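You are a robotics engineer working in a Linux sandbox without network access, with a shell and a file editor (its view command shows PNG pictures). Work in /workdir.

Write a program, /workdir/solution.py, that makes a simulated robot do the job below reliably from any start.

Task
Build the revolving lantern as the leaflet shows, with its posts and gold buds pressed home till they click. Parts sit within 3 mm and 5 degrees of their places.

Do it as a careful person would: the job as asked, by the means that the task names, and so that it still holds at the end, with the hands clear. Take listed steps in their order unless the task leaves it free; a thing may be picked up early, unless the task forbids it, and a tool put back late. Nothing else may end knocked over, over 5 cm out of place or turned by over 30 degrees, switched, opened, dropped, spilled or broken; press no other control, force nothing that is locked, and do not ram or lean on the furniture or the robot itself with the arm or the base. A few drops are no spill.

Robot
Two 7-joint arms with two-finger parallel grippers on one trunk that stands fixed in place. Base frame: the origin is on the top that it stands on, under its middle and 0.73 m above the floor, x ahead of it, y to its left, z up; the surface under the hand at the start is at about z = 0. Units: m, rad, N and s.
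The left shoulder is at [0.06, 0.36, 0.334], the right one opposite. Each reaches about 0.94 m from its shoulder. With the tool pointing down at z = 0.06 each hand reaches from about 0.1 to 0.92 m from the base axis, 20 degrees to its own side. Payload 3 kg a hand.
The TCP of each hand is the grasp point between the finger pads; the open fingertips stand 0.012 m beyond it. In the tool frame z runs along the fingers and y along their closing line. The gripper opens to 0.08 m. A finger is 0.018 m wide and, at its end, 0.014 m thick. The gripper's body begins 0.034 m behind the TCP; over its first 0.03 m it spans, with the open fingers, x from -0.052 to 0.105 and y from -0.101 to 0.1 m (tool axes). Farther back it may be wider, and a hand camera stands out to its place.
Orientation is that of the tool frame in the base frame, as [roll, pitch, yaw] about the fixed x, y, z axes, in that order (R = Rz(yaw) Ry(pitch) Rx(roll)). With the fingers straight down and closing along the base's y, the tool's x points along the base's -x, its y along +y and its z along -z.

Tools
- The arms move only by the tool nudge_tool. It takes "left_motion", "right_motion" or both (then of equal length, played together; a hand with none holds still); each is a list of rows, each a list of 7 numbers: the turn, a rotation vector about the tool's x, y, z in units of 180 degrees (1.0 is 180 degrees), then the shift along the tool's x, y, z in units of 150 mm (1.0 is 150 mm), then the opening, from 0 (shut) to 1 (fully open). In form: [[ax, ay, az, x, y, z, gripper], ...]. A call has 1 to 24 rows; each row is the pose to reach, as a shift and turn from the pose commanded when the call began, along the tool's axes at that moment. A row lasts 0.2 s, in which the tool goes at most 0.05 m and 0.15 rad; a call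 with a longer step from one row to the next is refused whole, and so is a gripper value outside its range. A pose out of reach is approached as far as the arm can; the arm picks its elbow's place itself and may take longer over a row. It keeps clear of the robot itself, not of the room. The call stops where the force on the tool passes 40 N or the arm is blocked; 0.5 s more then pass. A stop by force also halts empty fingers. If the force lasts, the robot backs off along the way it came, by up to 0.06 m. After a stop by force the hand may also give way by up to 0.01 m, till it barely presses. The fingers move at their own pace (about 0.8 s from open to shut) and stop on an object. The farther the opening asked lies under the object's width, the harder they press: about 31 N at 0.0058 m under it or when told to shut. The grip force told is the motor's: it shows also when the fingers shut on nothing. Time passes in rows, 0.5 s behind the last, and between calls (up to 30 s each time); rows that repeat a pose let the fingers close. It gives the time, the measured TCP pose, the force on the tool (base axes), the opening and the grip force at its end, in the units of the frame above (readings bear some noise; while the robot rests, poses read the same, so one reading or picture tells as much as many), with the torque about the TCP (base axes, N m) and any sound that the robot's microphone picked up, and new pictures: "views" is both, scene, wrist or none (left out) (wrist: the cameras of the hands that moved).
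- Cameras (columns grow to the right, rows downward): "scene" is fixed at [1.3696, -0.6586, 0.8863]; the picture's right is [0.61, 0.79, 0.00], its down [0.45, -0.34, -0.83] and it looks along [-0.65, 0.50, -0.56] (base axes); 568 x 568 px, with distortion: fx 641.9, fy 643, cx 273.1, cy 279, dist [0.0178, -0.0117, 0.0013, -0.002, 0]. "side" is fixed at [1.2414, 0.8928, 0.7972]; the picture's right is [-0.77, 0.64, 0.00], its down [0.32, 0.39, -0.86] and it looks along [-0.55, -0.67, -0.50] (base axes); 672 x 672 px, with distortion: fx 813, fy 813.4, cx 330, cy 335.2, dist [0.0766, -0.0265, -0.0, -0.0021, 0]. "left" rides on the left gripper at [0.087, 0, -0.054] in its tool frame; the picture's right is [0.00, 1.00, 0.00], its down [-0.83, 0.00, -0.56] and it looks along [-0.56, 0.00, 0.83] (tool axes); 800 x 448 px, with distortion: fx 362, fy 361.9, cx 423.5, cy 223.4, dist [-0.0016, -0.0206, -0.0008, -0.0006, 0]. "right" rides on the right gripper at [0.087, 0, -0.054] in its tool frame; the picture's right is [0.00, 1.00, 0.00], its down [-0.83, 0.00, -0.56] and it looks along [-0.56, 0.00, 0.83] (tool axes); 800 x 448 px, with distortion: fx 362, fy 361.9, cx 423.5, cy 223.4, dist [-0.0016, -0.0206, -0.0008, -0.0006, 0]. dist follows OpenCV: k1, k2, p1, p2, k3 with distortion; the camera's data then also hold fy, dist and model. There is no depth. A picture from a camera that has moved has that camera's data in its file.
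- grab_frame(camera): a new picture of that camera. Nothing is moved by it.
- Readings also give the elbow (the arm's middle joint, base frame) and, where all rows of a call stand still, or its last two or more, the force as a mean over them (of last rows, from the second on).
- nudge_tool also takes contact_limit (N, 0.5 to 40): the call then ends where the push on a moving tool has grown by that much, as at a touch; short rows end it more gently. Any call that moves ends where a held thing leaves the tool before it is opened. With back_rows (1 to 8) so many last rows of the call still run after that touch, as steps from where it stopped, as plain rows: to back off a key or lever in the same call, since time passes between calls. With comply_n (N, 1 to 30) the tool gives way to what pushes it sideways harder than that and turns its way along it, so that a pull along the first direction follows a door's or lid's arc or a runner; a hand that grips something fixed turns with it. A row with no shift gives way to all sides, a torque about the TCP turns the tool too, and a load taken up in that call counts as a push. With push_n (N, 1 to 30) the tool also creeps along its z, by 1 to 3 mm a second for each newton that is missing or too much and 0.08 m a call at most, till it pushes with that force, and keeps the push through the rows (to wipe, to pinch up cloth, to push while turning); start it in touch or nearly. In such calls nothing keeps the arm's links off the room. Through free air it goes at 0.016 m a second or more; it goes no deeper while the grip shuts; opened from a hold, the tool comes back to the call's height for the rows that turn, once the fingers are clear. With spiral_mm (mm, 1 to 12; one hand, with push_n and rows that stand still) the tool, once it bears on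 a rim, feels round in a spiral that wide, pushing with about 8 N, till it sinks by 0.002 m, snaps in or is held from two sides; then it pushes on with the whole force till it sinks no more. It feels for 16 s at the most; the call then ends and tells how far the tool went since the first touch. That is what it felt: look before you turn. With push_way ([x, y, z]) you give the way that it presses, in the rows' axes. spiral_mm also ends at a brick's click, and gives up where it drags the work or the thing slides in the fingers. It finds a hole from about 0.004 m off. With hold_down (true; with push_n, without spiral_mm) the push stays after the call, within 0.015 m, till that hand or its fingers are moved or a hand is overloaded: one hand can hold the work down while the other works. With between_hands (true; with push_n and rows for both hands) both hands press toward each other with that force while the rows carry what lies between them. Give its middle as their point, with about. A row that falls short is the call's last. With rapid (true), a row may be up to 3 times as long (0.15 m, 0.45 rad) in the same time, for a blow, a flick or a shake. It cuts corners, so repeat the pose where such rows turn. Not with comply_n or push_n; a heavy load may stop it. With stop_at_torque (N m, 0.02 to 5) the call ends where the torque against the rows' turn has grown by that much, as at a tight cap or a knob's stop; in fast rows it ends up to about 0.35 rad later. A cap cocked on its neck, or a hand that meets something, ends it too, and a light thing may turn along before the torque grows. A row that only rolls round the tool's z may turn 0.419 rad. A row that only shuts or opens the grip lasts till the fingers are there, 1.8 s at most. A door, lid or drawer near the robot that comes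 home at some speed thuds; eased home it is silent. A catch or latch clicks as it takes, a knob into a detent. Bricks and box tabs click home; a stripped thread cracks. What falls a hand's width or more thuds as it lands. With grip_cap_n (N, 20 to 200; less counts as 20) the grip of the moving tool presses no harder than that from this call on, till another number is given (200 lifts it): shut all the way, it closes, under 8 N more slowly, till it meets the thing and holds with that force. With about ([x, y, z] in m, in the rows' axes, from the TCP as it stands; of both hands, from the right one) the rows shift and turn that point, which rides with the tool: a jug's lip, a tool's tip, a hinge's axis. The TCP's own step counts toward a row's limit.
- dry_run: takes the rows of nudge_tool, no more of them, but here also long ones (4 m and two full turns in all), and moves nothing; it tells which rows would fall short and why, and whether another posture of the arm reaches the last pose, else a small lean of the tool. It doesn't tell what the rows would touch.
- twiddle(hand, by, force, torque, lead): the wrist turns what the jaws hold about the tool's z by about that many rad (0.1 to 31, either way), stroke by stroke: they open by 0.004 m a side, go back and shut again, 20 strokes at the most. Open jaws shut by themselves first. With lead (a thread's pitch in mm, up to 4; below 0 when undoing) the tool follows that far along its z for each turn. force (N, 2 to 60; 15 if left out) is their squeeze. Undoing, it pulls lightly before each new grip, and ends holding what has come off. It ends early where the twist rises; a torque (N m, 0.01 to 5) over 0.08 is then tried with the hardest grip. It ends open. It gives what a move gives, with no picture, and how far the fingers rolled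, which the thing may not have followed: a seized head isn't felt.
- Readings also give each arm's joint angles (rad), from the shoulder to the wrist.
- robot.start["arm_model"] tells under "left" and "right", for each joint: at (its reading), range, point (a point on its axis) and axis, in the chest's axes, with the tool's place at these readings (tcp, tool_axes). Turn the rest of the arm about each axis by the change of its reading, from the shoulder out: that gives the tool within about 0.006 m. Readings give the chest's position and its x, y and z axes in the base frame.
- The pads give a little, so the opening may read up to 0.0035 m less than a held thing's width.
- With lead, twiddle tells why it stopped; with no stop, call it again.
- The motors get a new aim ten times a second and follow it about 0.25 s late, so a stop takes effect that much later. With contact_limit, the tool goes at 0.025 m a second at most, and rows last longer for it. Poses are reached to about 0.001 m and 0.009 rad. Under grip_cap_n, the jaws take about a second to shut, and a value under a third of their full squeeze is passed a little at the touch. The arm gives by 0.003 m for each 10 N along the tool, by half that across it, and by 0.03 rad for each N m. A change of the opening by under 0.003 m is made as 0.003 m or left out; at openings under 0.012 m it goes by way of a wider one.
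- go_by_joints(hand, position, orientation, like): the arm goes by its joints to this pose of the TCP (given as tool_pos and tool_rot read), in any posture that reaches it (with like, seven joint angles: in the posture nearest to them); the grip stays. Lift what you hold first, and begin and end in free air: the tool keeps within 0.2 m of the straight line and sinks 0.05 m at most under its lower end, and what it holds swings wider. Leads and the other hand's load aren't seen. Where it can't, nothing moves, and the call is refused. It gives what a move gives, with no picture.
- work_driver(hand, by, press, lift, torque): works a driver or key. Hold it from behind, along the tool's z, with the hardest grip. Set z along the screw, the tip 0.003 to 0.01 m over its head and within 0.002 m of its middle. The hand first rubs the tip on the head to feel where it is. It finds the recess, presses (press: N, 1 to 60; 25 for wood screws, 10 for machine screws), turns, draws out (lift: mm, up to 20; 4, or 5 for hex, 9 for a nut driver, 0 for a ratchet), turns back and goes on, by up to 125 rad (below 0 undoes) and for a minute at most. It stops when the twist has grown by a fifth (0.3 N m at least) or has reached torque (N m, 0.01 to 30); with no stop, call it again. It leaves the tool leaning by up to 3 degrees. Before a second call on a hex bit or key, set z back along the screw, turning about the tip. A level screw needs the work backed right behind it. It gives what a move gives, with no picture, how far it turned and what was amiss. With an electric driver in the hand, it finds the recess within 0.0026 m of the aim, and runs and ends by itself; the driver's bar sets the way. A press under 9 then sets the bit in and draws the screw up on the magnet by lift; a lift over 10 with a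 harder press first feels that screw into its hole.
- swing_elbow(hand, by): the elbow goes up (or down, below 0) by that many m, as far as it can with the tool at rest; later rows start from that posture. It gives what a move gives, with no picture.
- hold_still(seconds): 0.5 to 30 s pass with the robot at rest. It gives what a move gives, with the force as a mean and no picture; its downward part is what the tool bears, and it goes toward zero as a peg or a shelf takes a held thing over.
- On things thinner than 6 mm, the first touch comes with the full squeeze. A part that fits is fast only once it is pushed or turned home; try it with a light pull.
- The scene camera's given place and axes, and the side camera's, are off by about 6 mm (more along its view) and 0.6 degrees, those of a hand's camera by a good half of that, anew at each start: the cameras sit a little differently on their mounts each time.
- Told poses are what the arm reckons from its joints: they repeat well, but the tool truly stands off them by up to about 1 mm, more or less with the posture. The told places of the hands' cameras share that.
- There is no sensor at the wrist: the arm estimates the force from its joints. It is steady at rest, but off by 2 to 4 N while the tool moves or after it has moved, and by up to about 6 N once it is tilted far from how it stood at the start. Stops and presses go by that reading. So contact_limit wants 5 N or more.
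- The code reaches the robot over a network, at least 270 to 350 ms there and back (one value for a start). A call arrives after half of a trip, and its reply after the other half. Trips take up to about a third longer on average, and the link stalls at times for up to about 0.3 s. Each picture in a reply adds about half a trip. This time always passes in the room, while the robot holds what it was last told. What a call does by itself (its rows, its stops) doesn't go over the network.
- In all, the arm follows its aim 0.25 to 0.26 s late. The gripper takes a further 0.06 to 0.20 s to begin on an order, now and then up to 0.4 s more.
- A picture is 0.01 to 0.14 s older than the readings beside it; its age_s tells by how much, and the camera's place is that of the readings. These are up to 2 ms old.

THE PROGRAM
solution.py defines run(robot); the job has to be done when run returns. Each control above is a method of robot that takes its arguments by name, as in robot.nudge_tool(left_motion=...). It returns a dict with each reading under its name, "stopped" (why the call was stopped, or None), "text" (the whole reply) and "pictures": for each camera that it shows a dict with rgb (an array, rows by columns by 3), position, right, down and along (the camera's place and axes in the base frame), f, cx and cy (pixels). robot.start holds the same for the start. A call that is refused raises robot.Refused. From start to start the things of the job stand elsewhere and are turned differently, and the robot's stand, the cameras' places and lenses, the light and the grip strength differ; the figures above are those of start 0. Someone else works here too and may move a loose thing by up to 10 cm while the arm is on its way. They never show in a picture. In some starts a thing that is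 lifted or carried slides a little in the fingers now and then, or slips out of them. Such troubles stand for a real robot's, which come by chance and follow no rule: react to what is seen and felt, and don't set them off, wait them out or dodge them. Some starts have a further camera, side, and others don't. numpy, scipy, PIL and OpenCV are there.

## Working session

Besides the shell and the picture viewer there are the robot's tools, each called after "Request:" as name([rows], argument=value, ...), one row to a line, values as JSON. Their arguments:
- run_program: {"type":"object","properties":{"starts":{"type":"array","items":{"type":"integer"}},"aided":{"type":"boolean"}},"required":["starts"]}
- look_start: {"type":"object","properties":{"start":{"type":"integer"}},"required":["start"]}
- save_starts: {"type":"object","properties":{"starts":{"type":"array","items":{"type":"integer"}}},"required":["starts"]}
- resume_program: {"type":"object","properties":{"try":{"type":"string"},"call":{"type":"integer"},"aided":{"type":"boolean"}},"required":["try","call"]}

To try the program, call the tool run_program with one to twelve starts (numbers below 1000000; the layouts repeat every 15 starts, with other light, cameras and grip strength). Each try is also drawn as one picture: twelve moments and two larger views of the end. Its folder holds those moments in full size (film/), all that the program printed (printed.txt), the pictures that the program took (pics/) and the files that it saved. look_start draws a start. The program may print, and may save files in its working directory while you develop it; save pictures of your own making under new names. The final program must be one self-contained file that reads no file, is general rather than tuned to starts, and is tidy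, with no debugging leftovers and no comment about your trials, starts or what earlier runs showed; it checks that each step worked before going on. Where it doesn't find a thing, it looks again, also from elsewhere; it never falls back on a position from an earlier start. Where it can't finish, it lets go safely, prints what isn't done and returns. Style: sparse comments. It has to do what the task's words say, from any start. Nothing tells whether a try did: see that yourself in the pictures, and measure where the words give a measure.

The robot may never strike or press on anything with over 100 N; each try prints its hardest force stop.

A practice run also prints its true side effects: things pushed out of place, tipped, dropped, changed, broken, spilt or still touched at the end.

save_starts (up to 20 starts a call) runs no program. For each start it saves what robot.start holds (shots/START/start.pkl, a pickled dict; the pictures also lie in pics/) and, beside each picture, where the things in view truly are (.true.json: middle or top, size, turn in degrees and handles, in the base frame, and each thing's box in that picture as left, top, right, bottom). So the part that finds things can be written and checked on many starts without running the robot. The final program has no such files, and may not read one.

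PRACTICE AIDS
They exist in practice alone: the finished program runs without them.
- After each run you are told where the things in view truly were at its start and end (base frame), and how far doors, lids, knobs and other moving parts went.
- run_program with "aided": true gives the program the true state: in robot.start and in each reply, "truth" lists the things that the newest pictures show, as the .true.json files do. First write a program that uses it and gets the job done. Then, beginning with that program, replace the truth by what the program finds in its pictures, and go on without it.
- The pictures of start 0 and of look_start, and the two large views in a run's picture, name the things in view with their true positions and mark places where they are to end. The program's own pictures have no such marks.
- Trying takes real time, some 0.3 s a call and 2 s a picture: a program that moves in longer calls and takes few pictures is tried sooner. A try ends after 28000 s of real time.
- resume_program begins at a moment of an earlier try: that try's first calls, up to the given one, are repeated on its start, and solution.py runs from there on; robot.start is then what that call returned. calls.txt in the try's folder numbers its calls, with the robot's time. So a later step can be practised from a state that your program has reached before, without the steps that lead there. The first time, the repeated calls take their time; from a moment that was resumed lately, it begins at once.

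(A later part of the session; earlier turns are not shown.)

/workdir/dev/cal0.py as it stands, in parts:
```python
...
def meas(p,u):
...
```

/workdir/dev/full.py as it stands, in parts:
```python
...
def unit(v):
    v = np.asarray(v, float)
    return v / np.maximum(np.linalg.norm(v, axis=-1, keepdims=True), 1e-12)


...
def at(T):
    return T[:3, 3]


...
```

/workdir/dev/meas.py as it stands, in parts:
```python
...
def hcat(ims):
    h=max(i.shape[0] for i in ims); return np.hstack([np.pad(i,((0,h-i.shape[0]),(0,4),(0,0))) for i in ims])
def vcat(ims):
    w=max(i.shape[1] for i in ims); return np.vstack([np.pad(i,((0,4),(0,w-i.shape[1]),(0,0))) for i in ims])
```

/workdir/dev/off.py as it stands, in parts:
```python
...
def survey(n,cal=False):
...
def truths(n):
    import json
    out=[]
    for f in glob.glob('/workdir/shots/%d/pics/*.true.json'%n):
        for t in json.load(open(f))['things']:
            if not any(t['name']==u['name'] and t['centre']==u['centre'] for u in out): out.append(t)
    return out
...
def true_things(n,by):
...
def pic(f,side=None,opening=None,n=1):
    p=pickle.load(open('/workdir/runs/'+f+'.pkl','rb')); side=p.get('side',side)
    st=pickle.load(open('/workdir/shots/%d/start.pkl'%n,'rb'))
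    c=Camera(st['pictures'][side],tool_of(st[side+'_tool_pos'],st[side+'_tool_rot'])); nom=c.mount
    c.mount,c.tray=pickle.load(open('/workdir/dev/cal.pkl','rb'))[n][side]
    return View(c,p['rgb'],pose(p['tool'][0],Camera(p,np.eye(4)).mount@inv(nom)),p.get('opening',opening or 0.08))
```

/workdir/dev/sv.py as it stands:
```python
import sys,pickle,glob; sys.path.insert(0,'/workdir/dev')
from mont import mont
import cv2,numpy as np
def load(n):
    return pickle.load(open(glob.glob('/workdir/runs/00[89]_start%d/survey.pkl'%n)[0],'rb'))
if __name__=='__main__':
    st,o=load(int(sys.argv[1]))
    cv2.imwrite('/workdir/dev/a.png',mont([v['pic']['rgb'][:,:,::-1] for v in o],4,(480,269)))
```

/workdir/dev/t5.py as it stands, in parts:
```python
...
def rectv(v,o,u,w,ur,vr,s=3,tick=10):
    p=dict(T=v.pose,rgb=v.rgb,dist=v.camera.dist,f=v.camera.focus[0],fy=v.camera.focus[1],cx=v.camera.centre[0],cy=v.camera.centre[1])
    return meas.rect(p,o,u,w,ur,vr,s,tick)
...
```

```bash
cd /workdir && cat dev/p0.py dev/p1.py dev/p2.py dev/p3.py dev/p4.py dev/e5.py dev/t6.py dev/t1.py dev/t5.py dev/mont.py
```

```text
import pickle
np.set_printoptions(precision=1,suppress=True,linewidth=200)
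class A:
    def __init__(s,robot,side,share):
        st=robot.start
        s.r=robot; s.side=side; s.share=share; share['r']=st
        s.kin=Kinematics(MODEL[side],pose(st['chest position'],np.array(st['chest axes']).T))
        s.aim=s.tool; s.g=s.get('opening') if s.get('grip_force')<5 else 0
    def get(s,k): return s.share['r'][s.side+'_'+k]
    @property
    def tool(s): return pose(s.get('tool_pos'),Rotation.from_euler('xyz',s.get('tool_rot')).as_matrix())
    def jump(s,T):
        q=s.kin.postures(T,np.array(s.get('joint angles')))[0]
        s.share['r']=s.r.go_by_joints(hand=s.side,position=at(T).tolist(),orientation=Rotation.from_matrix(T[:3,:3]).as_euler('xyz').tolist(),like=q.tolist()); s.aim=T
    def slide(s,T=None,g=None,step=0.03,extra=0,**kw):
        T=s.aim if T is None else T
        if g is not None: s.g=g
        D=inv(s.aim)@T; w=rotvec(D); d=at(D)
        n=min(24-extra,max(1,int(np.ceil(max(np.linalg.norm(d)/step,np.linalg.norm(w)/0.12)))))
        rows=[np.r_[w*k/n/np.pi,d*k/n/0.15,min(1,s.g/0.08)].tolist() for k in list(range(1,n+1))+[n]*extra]
        r=s.share['r']=s.r.nudge_tool(**{s.side+'_motion':rows},**kw)
        s.aim=s.tool if r['stopped'] else T
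        return r
    def rel(s,d,**kw): return s.slide(shifted(s.aim,np.array(d)),**kw)
    def show(s,tag=''):
        r=s.share['r']
        ex=[l[:150] for l in r['text'].split('\n') if l and not l.startswith(('clock','left_','right_','chest','left joints','right joints'))]
        print(tag,s.side[0],at(s.tool)*1000,'err',(at(s.tool)-at(s.aim))*1000,'F',np.array(s.get('wrist_force')),'op',s.get('opening'),s.get('grip_force'),*ex)
    def truth(s,name,near=None,cam='side'):
        for t in s.r.grab_frame(camera=cam).get('truth',[]):
            if name in t['name'] and (near is None or gap(t['centre'],near)<.04): print('   T',t['name'],t['centre'],t['yaw'],t['tilt'],t['foot_top_z'])
    def pic(s,name):
        r=s.slide(views='wrist'); pic=r['pictures'][s.side]; pic['tool']=(at(s.tool),s.tool[:3,:3]); pic['truth']=r.get('truth'); pic['side']=s.side; pic['opening']=s.get('opening')
        pickle.dump(pic,open(name+'.pkl','wb')); cv2.imwrite(name+'.png',pic['rgb'][:,:,::-1])
def arms(robot):
    share={}
    return A(robot,'right',share),A(robot,'left',share)
MODEL={'left': {'at': [-0.03456, -0.23806, 0.2536, 2.51345, 0.07802, 0.86027, 0.16144], 'range': [[-2.86234, 2.86234], [-1.72788, 1.72788], [-2.86234, 2.86234], [0.10472, 3.03687], [-2.86234, 2.86234], [-0.57596, 3.12414], [-3.64774, 2.07694]], 'point': [[0.06, 0.36, 0.0], [0.06, 0.36, 0.0], [-0.0145, 0.3574, 0.3071], [0.0638, 0.3394, 0.326], [0.403, 0.2777, 0.1379], [0.403, 0.2777, 0.1379], [0.4899, 0.2636, 0.0309]], 'axis': [[0.0, 0.0, -1.0], [-0.0345, 0.9994, 0.0], [0.2357, 0.0081, -0.9718], [0.2103, 0.9758, 0.0592], [-0.7483, 0.1217, 0.6521], [0.1607, 0.987, 0.0001], [-0.0002, -0.0001, 1.0]], 'slides': [False, False, False, False, False, False, False], 'tcp': [0.4899, 0.2636, -0.0691], 'tool_axes': [[-1.0, 0.0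, -0.0002], [0.0, 1.0, 0.0001], [0.0002, 0.0001, -1.0]]}, 'right': {'at': [0.20944, -0.17314, 0.10996, 2.21622, 0.02147, 1.09764, 0.30892], 'range': [[-2.86234, 2.86234], [-1.72788, 1.72788], [-2.86234, 2.86234], [0.10472, 3.03687], [-2.86234, 2.86234], [-0.57596, 3.12414], [-3.64774, 2.07694]], 'point': [[0.06, -0.36, 0.0], [0.06, -0.36, 0.0], [0.0067, -0.3713, 0.3113], [0.0839, -0.3457, 0.3254], [0.4449, -0.2289, 0.2239], [0.4449, -0.2289, 0.2239], [0.5287, -0.2022, 0.1169]], 'axis': [[0.0, 0.0, 1.0], [-0.208, 0.9781, 0.0], [-0.1686, -0.0358, 0.985], [-0.3125, 0.9497, -0.0189], [0.8482, 0.27, -0.4557], [-0.3032, 0.9529, 0.0002], [0.0, 0.0002, -1.0]], 'slides': [False, False, False, False, False, False, False], 'tcp': [0.5287, -0.2022, 0.0169], 'tool_axes': [[-1.0, 0.0008, 0.0], [0.0008, 1.0, 0.0002], [0.0, 0.0002, -1.0]]}}
def run(robot):
    R,L=arms(robot); B=np.array([0.475,0.055,0.04])
    L.jump(hand_pose([0.45,0.48,0.38]))
    for k,(c,y) in enumerate(zip([(-1,1),(1,1),(-1,-1),(1,-1)],(-0.155,-0.21,-0.265,-0.32))):
        R.jump(hand_pose([0.55,y,0.24])); R.slide(g=0.04); R.slide(hand_pose([0.55,y,0.161])); R.slide(g=0); R.show('grip')
        R.rel([0,0,0.03],step=0.01); R.rel([0,0,0.19])
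        s=B+np.r_[np.array(c)*0.068,0]
        R.jump(hand_pose(s+Z*0.33)); R.slide(hand_pose(s+Z*0.157)); R.show('over')
        R.pic('post%d'%k)
        R.slide(hand_pose(s+Z*0.137),contact_limit=8,step=0.004); R.show('in')
        R.slide(hand_pose(s+Z*0.123),contact_limit=30,step=0.003,extra=2); R.show('press')
        R.slide(hand_pose(s+Z*0.134)); R.show('ease')
        R.slide(g=0.04); R.rel([0,0,0.09]); R.show('up'); R.truth('post',s); R.truth('base')
    R.jump(hand_pose([0.5,-0.1,0.33]))
def run(robot):
    R,L=arms(robot); B=np.array([0.475,0.055,0.04])
    p=np.array([0.613,-0.076,0.012])
    R.jump(hand_pose(p+Z*0.22)); R.slide(hand_pose(p+Z*0.15),g=0.03); R.pic('lamp_pre'); R.slide(hand_pose(p+Z*0.097)); R.slide(g=0); R.show('grip')
    R.rel([0,0,0.22]); R.pic('lamp_held'); R.truth('lamp')
    R.jump(hand_pose(B+Z*0.29)); R.slide(hand_pose(B+Z*0.112)); R.pic('lamp_over')
    R.slide(hand_pose(B+Z*0.093),contact_limit=6,step=0.003); R.show('in'); R.truth('lamp')
    R.slide(g=0.03); R.rel([0,0,0.1]); R.show('up'); R.pic('lamp_in'); R.truth('lamp'); R.truth('base')
    R.jump(hand_pose([0.45,-0.4,0.35]))
    p=np.array([0.454,0.211,0.012])
    L.jump(hand_pose(p+Z*0.27,np.pi/2)); L.slide(hand_pose(p+Z*0.15,np.pi/2),g=0.04); L.pic('drum_pre'); L.slide(hand_pose(p+Z*0.099,np.pi/2),contact_limit=6); L.slide(g=0); L.show('grip')
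    L.rel([0,0,0.23]); L.truth('drum')
    L.jump(hand_pose([0.5,0.2,0.50],0,0,-25*DEG))
    R.jump(hand_pose([0.5,0.02,0.32],np.pi/2,-70*DEG)); R.pic('drum_under'); R.jump(hand_pose([0.45,-0.4,0.35]))
    L.jump(hand_pose(B+Z*0.29)); L.pic('drum_over'); L.slide(hand_pose(B+Z*0.18)); L.pic('drum_over2')
    L.slide(hand_pose(B+Z*0.11),contact_limit=5,step=0.004); L.show('in'); L.truth('drum')
    L.slide(g=0.04); L.rel([0,0,0.1]); L.show('up'); L.pic('drum_in'); L.truth('drum'); L.truth('lamp')
    L.jump(hand_pose([0.45,0.4,0.38])); L.truth('drum')
def run(robot):
    R,L=arms(robot); B=np.array([0.475,0.055,0.04])
    for k,(y,c,yaw) in enumerate([(-0.207,(-1,0),90),(-0.317,(1,0),90),(-0.152,(0,1),0),(-0.262,(0,-1),0)]):
        yaw*=DEG; p=np.array([0.41,y,0.016])
        R.jump(hand_pose(p+Z*0.24)); R.slide(hand_pose(p+Z*0.18),g=0.024); R.pic('s%d_pre'%k); R.slide(hand_pose(p+Z*0.133),contact_limit=6); R.slide(g=0); R.show('grip'); R.truth('screen',p)
        R.rel([0,0,0.03],step=0.01); R.rel([0,0,0.22]); R.truth('screen',p)
        s=B+np.r_[np.array(c)*0.068,0]
        R.jump(hand_pose(s+Z*0.32,yaw)); R.slide(hand_pose(s+Z*0.283,yaw)); R.pic('s%d_over'%k); R.truth('screen',s)
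        if k in (0,2):
            L.jump(hand_pose([0.5,0.28,0.22],-np.pi/2,-10*DEG) if k==2 else hand_pose([0.62,0.2,0.3],-2.5,-10*DEG)); L.pic('obs%d'%k); L.jump(hand_pose([0.45,0.4,0.38]))
        R.slide(hand_pose(s+Z*0.26,yaw),contact_limit=6,step=0.004); R.show('enter')
        R.slide(hand_pose(s+Z*0.128,yaw),contact_limit=8,step=0.01); print(R.share['r']['stopped']); R.show('in')
        R.slide(g=0.02); R.rel([0,0,0.08]); R.show('up'); R.truth('screen',s); R.truth('base')
    R.pic('screens'); R.jump(hand_pose([0.45,-0.4,0.35]))
    p=np.array([0.42,0.385,0.012])
    L.jump(hand_pose(p+Z*0.2)); L.slide(hand_pose(p+Z*0.08),g=0.045); L.pic('f_pre'); L.slide(hand_pose(p+Z*0.024),contact_limit=6); L.slide(g=0); L.show('grip')
    L.rel([0,0,0.25]); L.truth('frame')
    L.jump(hand_pose(B+Z*0.23)); L.slide(hand_pose(B+Z*0.195)); L.pic('f_over')
    L.slide(hand_pose(B+Z*0.158),contact_limit=8,step=0.004); L.show('in'); L.truth('frame')
    L.slide(g=0.045); L.rel([0,0,0.1]); L.pic('f_in'); L.truth('frame')
    L.jump(hand_pose([0.45,0.4,0.38]))
def run(robot):
    R,L=arms(robot); B=np.array([0.475,0.055,0.04])
    for k,(y,c,yaw) in list(enumerate([(-0.207,(-1,0),90),(-0.317,(1,0),90),(-0.152,(0,1),0),(-0.262,(0,-1),0)]))[2:]:
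        yaw*=DEG; p=np.array([0.41,y,0.016])
        if k>2: R.jump(hand_pose(p+Z*0.24)); R.slide(hand_pose(p+Z*0.18),g=0.024); R.pic('s%d_pre'%k); R.slide(hand_pose(p+Z*0.133),contact_limit=6); R.slide(g=0); R.show('grip'); R.truth('screen',p)
        if k>2: R.rel([0,0,0.03],step=0.01); R.rel([0,0,0.22]); R.truth('screen',p)
        s=B+np.r_[np.array(c)*0.068,0]
        R.jump(hand_pose(s+Z*0.32,yaw)); R.slide(hand_pose(s+Z*0.283,yaw)); R.pic('s%d_over'%k); R.truth('screen',s)
        if 0:
            L.jump(hand_pose([0.5,0.28,0.22],-np.pi/2,-10*DEG) if k==2 else hand_pose([0.62,0.2,0.3],-2.5,-10*DEG)); L.pic('obs%d'%k); L.jump(hand_pose([0.45,0.4,0.38]))
        R.slide(hand_pose(s+Z*0.26,yaw),contact_limit=6,step=0.004); R.show('enter')
        R.slide(hand_pose(s+Z*0.128,yaw),contact_limit=8,step=0.01); print(R.share['r']['stopped']); R.show('in')
        R.slide(g=0.02); R.rel([0,0,0.08]); R.show('up'); R.truth('screen',s); R.truth('base')
    R.pic('screens'); R.jump(hand_pose([0.45,-0.4,0.35]))
    p=np.array([0.42,0.385,0.012])
    L.jump(hand_pose(p+Z*0.2)); L.slide(hand_pose(p+Z*0.08),g=0.045); L.pic('f_pre'); L.slide(hand_pose(p+Z*0.024),contact_limit=6); L.slide(g=0); L.show('grip')
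    L.rel([0,0,0.25]); L.truth('frame')
    L.jump(hand_pose(B+Z*0.23)); L.slide(hand_pose(B+Z*0.195)); L.pic('f_over')
    L.slide(hand_pose(B+Z*0.158),contact_limit=8,step=0.004); L.show('in'); L.truth('frame')
    L.slide(g=0.045); L.rel([0,0,0.1]); L.pic('f_in'); L.truth('frame')
    L.jump(hand_pose([0.45,0.4,0.38]))

    S=np.array([0.475,0.055+0.068,0.188])
    for k,(p,yaw,c) in enumerate([((0.574,0.301,0.023),29,(1,1)),((0.529,0.452,0.023),-40,(-1,1))]):
        t=rot(Z*(yaw-90)*DEG)@X; p=np.array(p)-t*0.002
        y=wrap((yaw-90)*DEG+np.pi)
        print('yaw',y/DEG)
        if y>100*DEG: y-=2*np.pi
        L.jump(hand_pose(p+Z*0.12,y)); L.slide(hand_pose(p+Z*0.05,y),g=0.045); L.pic('b%d_pre'%k); L.slide(hand_pose(p+Z*0.003,y),contact_limit=6); L.slide(g=0); L.show('grip')
        L.rel([0,0,0.2]); L.pic('b%d_held'%k); L.truth('bud',p)
        H=lambda q: hand_pose(q,-np.pi/2,-np.pi/2)@spin(Z*np.pi)
        L.jump(H(S+[0,0.12,0.06])); L.slide(H(S+[0,-0.003,0.03])); L.pic('b%d_over'%k); L.truth('bud',S)
        L.slide(H(S+[0,-0.003,0.009]),contact_limit=6,step=0.003); L.show('stand'); L.slide(g=0.05); L.rel([0,0.1,0.02]); L.pic('b%d_stood'%k); L.truth('bud',S)
        L.rel([0,0.05,0.1]); L.jump(hand_pose(S+Z*0.12)); L.slide(hand_pose(S+Z*0.06)); L.pic('b%d_pre2'%k); L.slide(hand_pose(S+Z*0.016),contact_limit=6); L.slide(g=0); L.show('regrip')
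        L.rel([0,0,0.04]); P=B+np.r_[np.array(c)*0.068,0.148]
        L.slide(hand_pose(P+Z*0.056)); L.slide(hand_pose(P+Z*0.036)); L.pic('b%d_peg'%k)
        L.slide(hand_pose(P+Z*0.012),contact_limit=6,step=0.003); L.show('on'); L.truth('bud',P)
        L.slide(hand_pose(P+Z*0.004),contact_limit=30,step=0.003,extra=2); L.show('press'); L.truth('bud',P)
        L.slide(hand_pose(P+Z*0.017)); L.slide(g=0.045); L.rel([0,0,0.06]); L.pic('b%d_done'%k); L.truth('bud',P); L.truth('base'); L.truth('frame')
        L.jump(hand_pose([0.5,0.35,0.3]))
import pickle
def run(robot):
    st=robot.start; chest=pose(st['chest position'],np.array(st['chest axes']).T)
    K={s:Kinematics(st['arm_model'][s],chest) for s in ('left','right')}
    out=[]; last=[st]
    CAM=np.array([0.087,0,-0.054])
    def go(s,T):
        q=K[s].postures(T,np.array(last[0][s+'_joint angles']))
        if not q: print('no posture',s,at(T)); return False
        q=q[0]
        last[0]=robot.go_by_joints(hand=s,position=at(T).tolist(),orientation=Rotation.from_matrix(T[:3,:3]).as_euler('xyz').tolist(),like=q.tolist()); return True
    def shot(s,T,tag):
        if not go(s,T): return
        a=last[0]
        b=last[0]=robot.nudge_tool(**{s+'_motion':[[0,0,0,0,0,0,1]]},views='wrist')
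        out.append(dict(side=s,tag=tag,cmd=T,pic=b['pictures'][s],pos0=a[s+'_tool_pos'],rot0=a[s+'_tool_rot'],pos=b[s+'_tool_pos'],rot=b[s+'_tool_rot'],q=b[s+'_joint angles'],clock=b['clock']))
    def aim(tgt,z,yaw,pitch,roll):
        R=hand_pose((0,0,0),yaw*DEG,pitch*DEG,roll*DEG)[:3,:3]
        a=R@np.array([-0.5,0,0.866]); off=R@CAM
        return pose(np.array(tgt)-(z+off[2]-tgt[2])/-a[2]*a-off,R)
    b=[t for t in st['truth'] if t['name']=='pink screen'][0]['centre']; by=max(t['centre'][1] for t in st['truth'] if t['name']=='pink screen')+0.207
    b=[0.475,by,0.04]
    go('left',hand_pose([0.42,0.5,0.38]))
    for s,g in (('right',1),('left',-1)):
        for y in (-0.46,-0.26,-0.06): shot(s,hand_pose([0.51,g*y+0.04*(g<0),0.33],0,30*DEG),'survey')
        for z,yaw,pitch,roll in [(.26,0,5,0),(.26,45,10,20),(.25,90,30,-10),(.26,135,10,-20),(.25,180,25,0)]:
            shot(s,aim(b,z,g*yaw,pitch,g*roll),'cal')
        for y in (-0.2,-0.42): shot(s,hand_pose([0.45,g*y+0.08*(g<0),0.31],g*np.pi,12*DEG),'back')
        go(s,hand_pose([0.42,-g*0.48,0.38]))
    st2={k:v for k,v in st.items() if k!='pictures'}; st2['pictures']={s:st['pictures'][s] for s in ('left','right')}
    pickle.dump((st2,out),open('survey.pkl','wb'))
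from off import *
import meas
def unwrap(v,P,r,s=5):
    e=carry(inv(P),at(v.pose)); a0=np.arctan2(e[1],e[0])
    a=a0+np.linspace(-1,1,300); h=np.arange(100,-10,-1/s)/1e3
    pts=np.stack([r*np.cos(a)[None]+0*h[:,None],r*np.sin(a)[None]+0*h[:,None],h[:,None]+0*a],-1)
    im=cv2.remap(np.ascontiguousarray(v.rgb[:,:,::-1]),v.project(carry(P,pts)).astype(np.float32),None,cv2.INTER_CUBIC)
    for t in range(-10,100,5):
        y=int((100-t)*s); cv2.line(im,(135,y),(165,y),(255,0,0),1)
        if t%10==0: cv2.putText(im,str(t),(168,y+4),0,.4,(255,0,0))
    return im
ims=[]
v=pic('011_start1/drum_over'); ims.append(unwrap(v,upright(at(v.tool)-Z*0.0993),.046))
v=pic('011_start1/drum_pre'); ims.append(unwrap(v,upright([0.454,0.211,0.012]),.046))
v=pic('011_start1/lamp_over'); ims.append(unwrap(v,upright([0.454,0.211,0.012]),.046))
v=pic('012_start1/obs0'); ims.append(unwrap(v,upright([0.475,0.055,0.070]),.046))
v=pic('004_start1/drum0','left'); ims.append(unwrap(v,upright([0.454,0.211,0.012]),.046))
v=pic('004_start1/drum1','left'); ims.append(unwrap(v,upright([0.454,0.211,0.012]),.046))
row=[]
tight=[.002]*3+[.02]*3
for f,S,P in [('011_start1/lamp_pre',LAMP,upright([0.613,-0.076,0.012])),('011_start1/lamp_over',LAMP,upright([0.475,0.055,0.055])),('010_start1/post0',POST,upright([0.407,0.123,0.05])),
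   ('013_start1/f_pre',FRAME,upright([0.42,0.385,0.012])),('013_start1/f_over',FRAME,upright([0.475,0.055,0.211])),('013_start1/b0_pre',BUD,pointing(np.array([0.574,0.301,0.023])-0.015*rot(Z*-61*DEG)@X,rot(Z*-61*DEG)@X)),
   ('013_start1/b0_pre2',BUD,upright([0.475,0.117,0.19])),('012_start1/s0_pre',SCREENS['pink'],upright([0.41,-0.152,0.016]))]:
    v=pic(f); t=Thing('',S,P); Q,sup=fit(t,[v],(),tight); print(f,(at(Q)-at(P))*1e3,rotvec(Q@inv(P))/DEG,round(sup,2))
    row.append(draw(v,[t.placed(Q)],size=450))
cv2.imwrite('a.png',meas.vcat([meas.hcat(ims),mont(row,4)]))
from off import *
import full
out={}
for half in (85,84.6,84.8):
  B=Shape([block(RED, half, half, (-0.2, 0)), block(PLAIN, half, half, (-20, -0.2)), rod(PLAIN, [(22, 0), (22, 8)])]+ [block(DARK, (x - 5.4, x + 5.4), (y - 5.4, y + 5.4), (-1, 0.03)) for x, y in CORNERS * 68],spacing=0.003)
  r=[]
  for n in range(15):
    st,cams,V,by=survey(n); out[n]={}
    for s in cams:
        c=cams[s]; vs=[v for v in V if v.side==s]; m0=c.mount.copy()
        ring=np.array([[0.475+x,by+y,0.012] for x in np.linspace(-.12,.12,25) for y in np.linspace(-.13,.13,25) if max(abs(x),abs(y))>.105])
        c.tray=np.ones(3); cs=np.array([np.median(v.sample(v.project(ring[v.shows(ring)])[None])[0],0) for v in vs if v.shows(ring).sum()>50]); c.tray=np.median(cs,0)
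        P,sup=calibrate(c,vs,Thing('b',B,upright([0.475+.004,by-.003,0.04],0.02)))
        e=[]
        for l in outlines(Thing('b',B,P),vs,()):
            l.measure(P,2.5); er,w,_,_=l.errors(P,2); e.append([(er*w)[l.inner==k].sum() for k in (RED,DARK)]+[w[l.inner==k].sum() for k in (RED,DARK)])
        e=np.sum(e,0)
        r.append(np.r_[(at(P)-[0.475,by,0.04])*1e3,rotvec(P)/DEG,sup,e[:2]/e[2:]])
        out[n][s]=(c.mount,c.tray)
  print(half,np.mean(r,0),np.std(r,0))
pickle.dump(out,open('/workdir/dev/cal.pkl','wb'))
from off import *
import meas
def rectv(v,o,u,w,ur,vr,s=3,tick=10):
    p=dict(T=v.pose,rgb=v.rgb,dist=v.camera.dist,f=v.camera.focus[0],fy=v.camera.focus[1],cx=v.camera.centre[0],cy=v.camera.centre[1])
    return meas.rect(p,o,u,w,ur,vr,s,tick)
if __name__=='__main__':
    st,cams,V,by=survey(4,True)
    o=[0.475,by,0.012]
    a=rectv(V[0],o,Y,-X,(-640,-340),(-260,260),1.5,20)
    b=rectv(V[11],o,Y,-X,(280,580),(-260,260),1.5,20)
    c=rectv(V[0],[0.475,by,0.09],Y,-X,(-700,-500),(-260,260),1.5,20)
    d=rectv(V[8],[0.475,by,0.0],Y,-X,(-260,260),(100,400),1.5,20)
    pk=pickle.load(open('/workdir/runs/013_start1/screens.pkl','rb')); pk['T']=pose(*pk['tool'])@meas.MT['r']
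    e=meas.rect(pk,[0.475,0.055,0.026],Y,-X,(-430,-150),(-110,130),2,10)
    cv2.imwrite('a.png',meas.vcat([meas.hcat([a,b,c]),meas.hcat([d,e])]))
import cv2,numpy as np,sys
def mont(files,cols,size=None):
    ims=[cv2.imread(f) if isinstance(f,str) else f for f in files]
    if size: ims=[cv2.resize(i,size,interpolation=cv2.INTER_AREA if i.shape[1]>size[0] else cv2.INTER_CUBIC) for i in ims]
    h=max(i.shape[0] for i in ims);w=max(i.shape[1] for i in ims)
    rows=(len(ims)+cols-1)//cols
    o=np.zeros((rows*h,cols*w,3),np.uint8)
    for k,i in enumerate(ims):
        o[k//cols*h:k//cols*h+i.shape[0],k%cols*w:k%cols*w+i.shape[1]]=i
    return o
if __name__=='__main__':
    cv2.imwrite(sys.argv[1],mont(sys.argv[3:],int(sys.argv[2])))
```

View /workdir/start0/pics/000_scene.png

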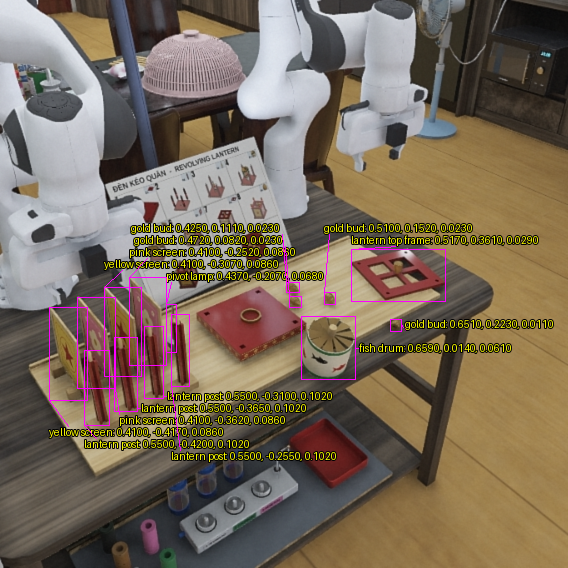

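View /workdir/start0/pics/000_side.png

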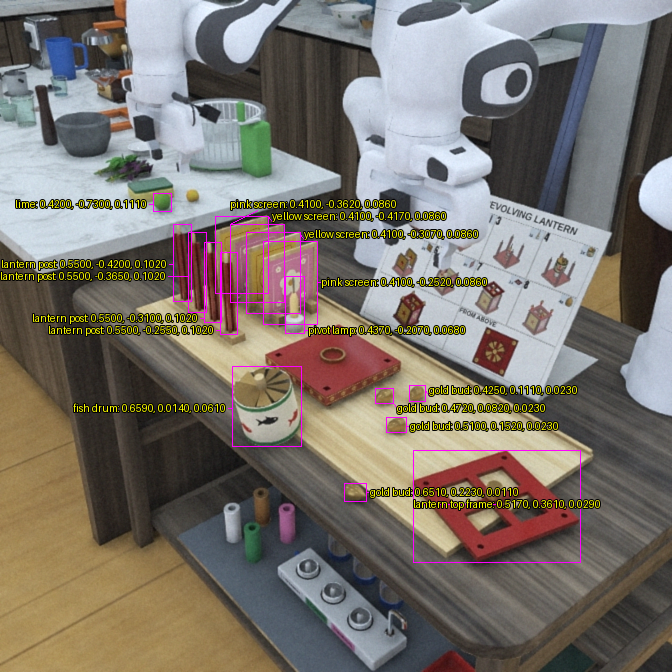

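```bash
cd /workdir/dev && cat > t7.py <<'E'
from off import *
for n in range(15):
    by=[-0.045,0.055,-0.045,0.055,-0.045,0.055,0.105,-0.045,-0.045,0.105,0.055,0.055,0.055,0.055,-0.045][n]
    s=''
    for t in sorted(truths(n),key=lambda t:t['name']):
        nm=t['name'].split()[-1]
        if nm in('lamp','drum','frame','bud'):
            c=(np.array(t['centre'])-[0.475,by,0])*1e3
            s+=' %s(%d,%d,%d y%d t%d)'%(nm[0],*c,t['yaw'],t['tilt'])
    print(n,by,s)
print(set(t['name'] for n in range(15) for t in truths(n)))
E
python3 t7.py; python3 sv.py 4
```

```text
0 -0.045  d(184,59,61 y60 t12) b(-3,127,23 y-91 t90) b(35,197,23 y-105 t90) b(-49,156,23 y107 t90) b(176,268,11 y-154 t90) f(42,406,29 y-104 t0) l(-37,-161,68 y63 t0)
1 0.055  d(-20,156,65 y-170 t0) b(54,397,23 y-40 t90) b(118,54,23 y167 t90) b(-140,217,23 y153 t90) b(98,246,23 y29 t90) f(-54,330,29 y90 t0) l(138,-131,68 y-132 t0)
2 -0.045  d(156,130,65 y14 t0) b(156,-68,23 y162 t88) b(-126,10,23 y-179 t90) b(75,133,23 y-16 t90) b(-15,125,23 y5 t90) f(-44,294,29 y-172 t0) l(-100,-121,68 y173 t0)
3 0.055  d(-59,163,65 y85 t0) b(122,49,23 y169 t90) b(128,284,23 y-110 t90) b(117,209,23 y-50 t90) b(74,168,23 y-64 t90) f(-54,330,29 y90 t0) l(-72,-525,18 y-2 t90)
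4 -0.045  d(107,157,65 y-71 t0) b(174,-38,11 y41 t90) b(3,112,23 y-161 t90) b(110,269,23 y-4 t90) b(-54,188,23 y-55 t90) f(-54,329,29 y90 t0) l(30,-529,12 y179 t101)
5 0.055  d(88,161,65 y165 t0) b(195,265,11 y40 t90) b(179,141,11 y-7 t90) b(-120,42,23 y-94 t90) b(112,411,23 y-66 t90) f(-54,330,29 y90 t0) l(77,-163,68 y-10 t0)
6 0.105  d(-56,207,65 y-87 t0) b(-139,93,24 y0 t87) b(118,186,23 y-139 t90) b(40,200,23 y159 t90) b(43,133,23 y129 t90) f(-49,361,29 y-97 t0) l(93,142,68 y-76 t0)
7 -0.045  d(-68,149,65 y-1 t0) b(125,193,23 y-89 t90) b(125,95,23 y170 t90) b(-8,223,23 y64 t90) b(212,260,11 y118 t90) f(-47,362,29 y163 t0) l(140,-31,68 y143 t0)
8 -0.045  d(178,249,62 y163 t14) b(24,162,23 y-120 t90) b(183,54,10 y5 t110) b(-28,174,23 y85 t90) b(-132,186,23 y-23 t90) f(-38,366,29 y-97 t0) l(142,-160,68 y68 t0)
9 0.105  d(-35,172,65 y84 t0) b(176,-173,11 y104 t90) b(114,-2,23 y140 t90) b(155,362,23 y1 t90) b(145,211,23 y-109 t90) f(-54,330,29 y90 t0) l(127,-287,68 y73 t0)
10 0.055  d(-74,170,65 y90 t0) b(-8,255,23 y-150 t90) b(25,139,23 y-113 t90) b(198,80,10 y-134 t110) b(29,207,23 y-1 t90) f(-12,414,29 y126 t0) l(112,-164,68 y178 t0)
11 0.055  d(-91,175,65 y-179 t0) b(176,331,11 y-109 t90) b(145,249,23 y179 t90) b(130,-38,23 y47 t90) b(0,209,23 y-180 t90) f(-54,330,29 y90 t0) l(-120,-61,68 y-6 t0)
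12 0.055  d(-36,170,65 y134 t0) b(136,361,23 y156 t90) b(130,226,23 y-141 t90) b(136,-59,23 y81 t90) b(207,102,11 y-9 t90) f(-17,376,29 y107 t0) l(125,-131,68 y122 t0)
13 0.055  d(-40,161,65 y89 t0) b(-28,298,23 y-39 t90) b(139,-104,23 y-2 t90) b(147,155,23 y21 t90) b(-181,249,11 y-82 t90) f(126,342,29 y-176 t0) l(125,-175,68 y-48 t0)
14 -0.045  d(-41,154,65 y-9 t0) b(176,224,11 y-92 t90) b(184,75,15 y-13 t0) b(114,323,23 y-155 t90) b(150,153,23 y129 t90) f(-9,356,29 y-95 t0) l(136,-316,68 y33 t0)
{'gold bud', 'fish drum', 'lantern base', 'lime', 'yellow screen', 'lantern post', 'pivot lamp', 'pink screen', 'lantern top frame'}
```

View /workdir/dev/a.png

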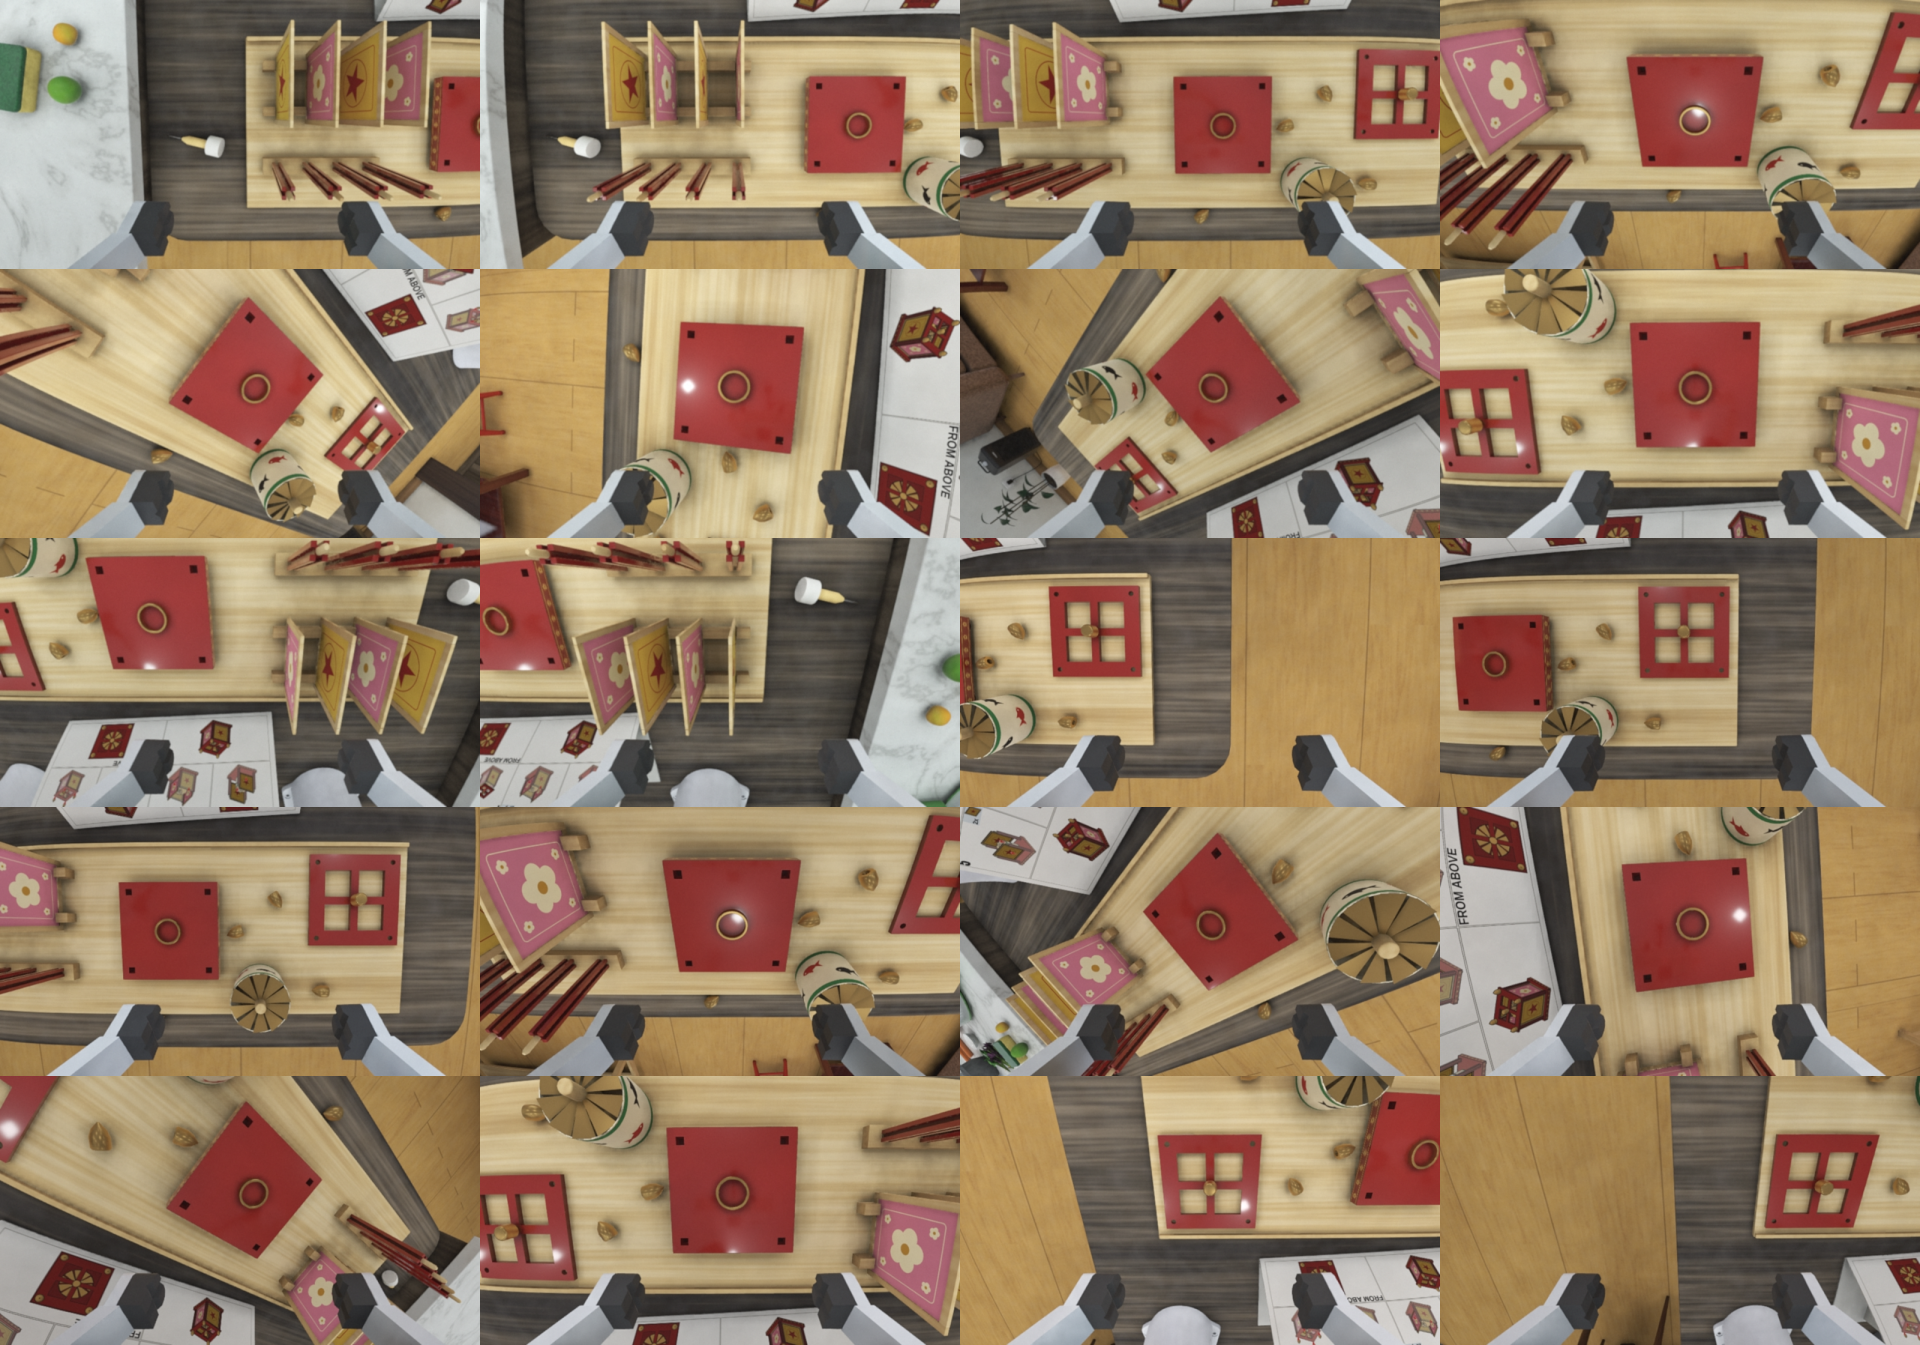

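```bash
cd /workdir/dev && cat meas.py | head -60; cat > t8.py <<'E'
from off import *
import meas
from t5 import rectv
ims=[]
st,cams,V,by=survey(4,True)
o=[0.41,by-0.207+0.002,0.016]
for k in (3,7,13,17): ims.append(rectv(V[k],o,X,Z,(-75,75),(-10,150),3,10))
row=[]
for f,p in (('011_start1/lamp_pre',[0.613,-0.076,0.012]),('011_start1/lamp_in',[0.475,0.055,0.040])):
    v=pic(f); d=at(v.pose)-p; d[2]=0; d=unit(d); u=np.cross(Z,d)
    row.append(rectv(v,p,u,Z,(-30,30),(-10,120),4,10))
for n,k in ((6,13),(6,3),(1,3),(7,3),(7,17),(0,3)):
    st,cams,V,by=survey(n,True); p=at([t for t in true_things(n,by) if t.name=='lamp'][0].pose); v=V[k]
    d=at(v.pose)-p; d[2]=0; d=unit(d); u=np.cross(Z,d)
    row.append(rectv(v,p,u,Z,(-30,30),(-20,120),4,10))
cv2.imwrite('a.png',meas.vcat([meas.hcat(ims),meas.hcat(row)]))
E
python3 t8.py
```

```text
import sys,pickle,glob; sys.path.insert(0,'/workdir/dev'); sys.path.insert(0,'/workdir/dev/src')
from a_core import *
from mont import mont
np.set_printoptions(precision=4,suppress=True,linewidth=200)
M=Rotation.from_matrix(np.array([[0,-0.8267,-0.5627],[1,0,0],[0,-0.5627,0.8267]])).as_matrix()
MT={'r':pose([.087,0,-.0535],M)@pose(np.array([-0.9104,-2.6842,-2.0789])/1e3,rot(np.array([-0.2872,0.2086,-0.257])*DEG)),
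    'l':pose([.087,0,-.0535],M)@pose(np.array([-3.2089,-1.8586,9.9175])/1e3,rot(np.array([0.1751,0.2428,0.1553])*DEG))}
def load(f,s):
    p=pickle.load(open('/workdir/runs/'+f+'.pkl','rb')); p['T']=pose(*p['tool'])@MT[s]; return p
def proj(p,P):
    Yc=carry(inv(p['T']),P); x=Yc[...,0]/Yc[...,2];y=Yc[...,1]/Yc[...,2]; k1,k2,p1,p2,k3=p['dist'];r=x*x+y*y
    d=1+r*(k1+r*(k2+r*k3))
    return np.stack([p['f']*(x*d+2*p1*x*y+p2*(r+2*x*x))+p['cx'],p['fy']*(y*d+p1*(r+2*y*y)+2*p2*x*y)+p['cy']],-1)
def rect(p,o,u,v,ur,vr,s=8,tick=5):
    a=np.arange(ur[0],ur[1],1/s);b=np.arange(vr[1],vr[0],-1/s)
    P=np.array(o)+(a[None,:,None]*np.array(u)+b[:,None,None]*np.array(v))/1000
    uv=proj(p,P).astype(np.float32); im=cv2.remap(p['rgb'][:,:,::-1].copy(),uv[...,0],uv[...,1],cv2.INTER_CUBIC)
    ov=im.copy()
    for t in range(int(np.ceil(ur[0]/tick))*tick,int(ur[1]),tick):
        x=int(round((t-ur[0])*s)); cv2.line(ov,(x,0),(x,im.shape[0]),(255,255,0),1)
        if t%(2*tick)==0: cv2.putText(im,str(t),(x-8,12),0,0.4,(255,0,0),1);cv2.putText(ov,str(t),(x-8,12),0,0.4,(255,0,0),1)
    for t in range(int(np.ceil(vr[0]/tick))*tick,int(vr[1]),tick):
        y=int(round((vr[1]-t)*s)); cv2.line(ov,(0,y),(im.shape[1],y),(255,255,0),1)
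        if t%(2*tick)==0: cv2.putText(im,str(t),(0,y+4),0,0.4,(255,0,0),1);cv2.putText(ov,str(t),(0,y+4),0,0.4,(255,0,0),1)
    return cv2.addWeighted(im,.75,ov,.25,0)
def side(p,o,axis,ur,vr,s=8):
    w=unit(np.cross(axis,at(p['T'])-o)); return rect(p,o,w,axis,ur,vr,s)
def hcat(ims):
    h=max(i.shape[0] for i in ims); return np.hstack([np.pad(i,((0,h-i.shape[0]),(0,4),(0,0))) for i in ims])
def vcat(ims):
    w=max(i.shape[1] for i in ims); return np.vstack([np.pad(i,((0,4),(0,w-i.shape[1]),(0,0))) for i in ims])
```

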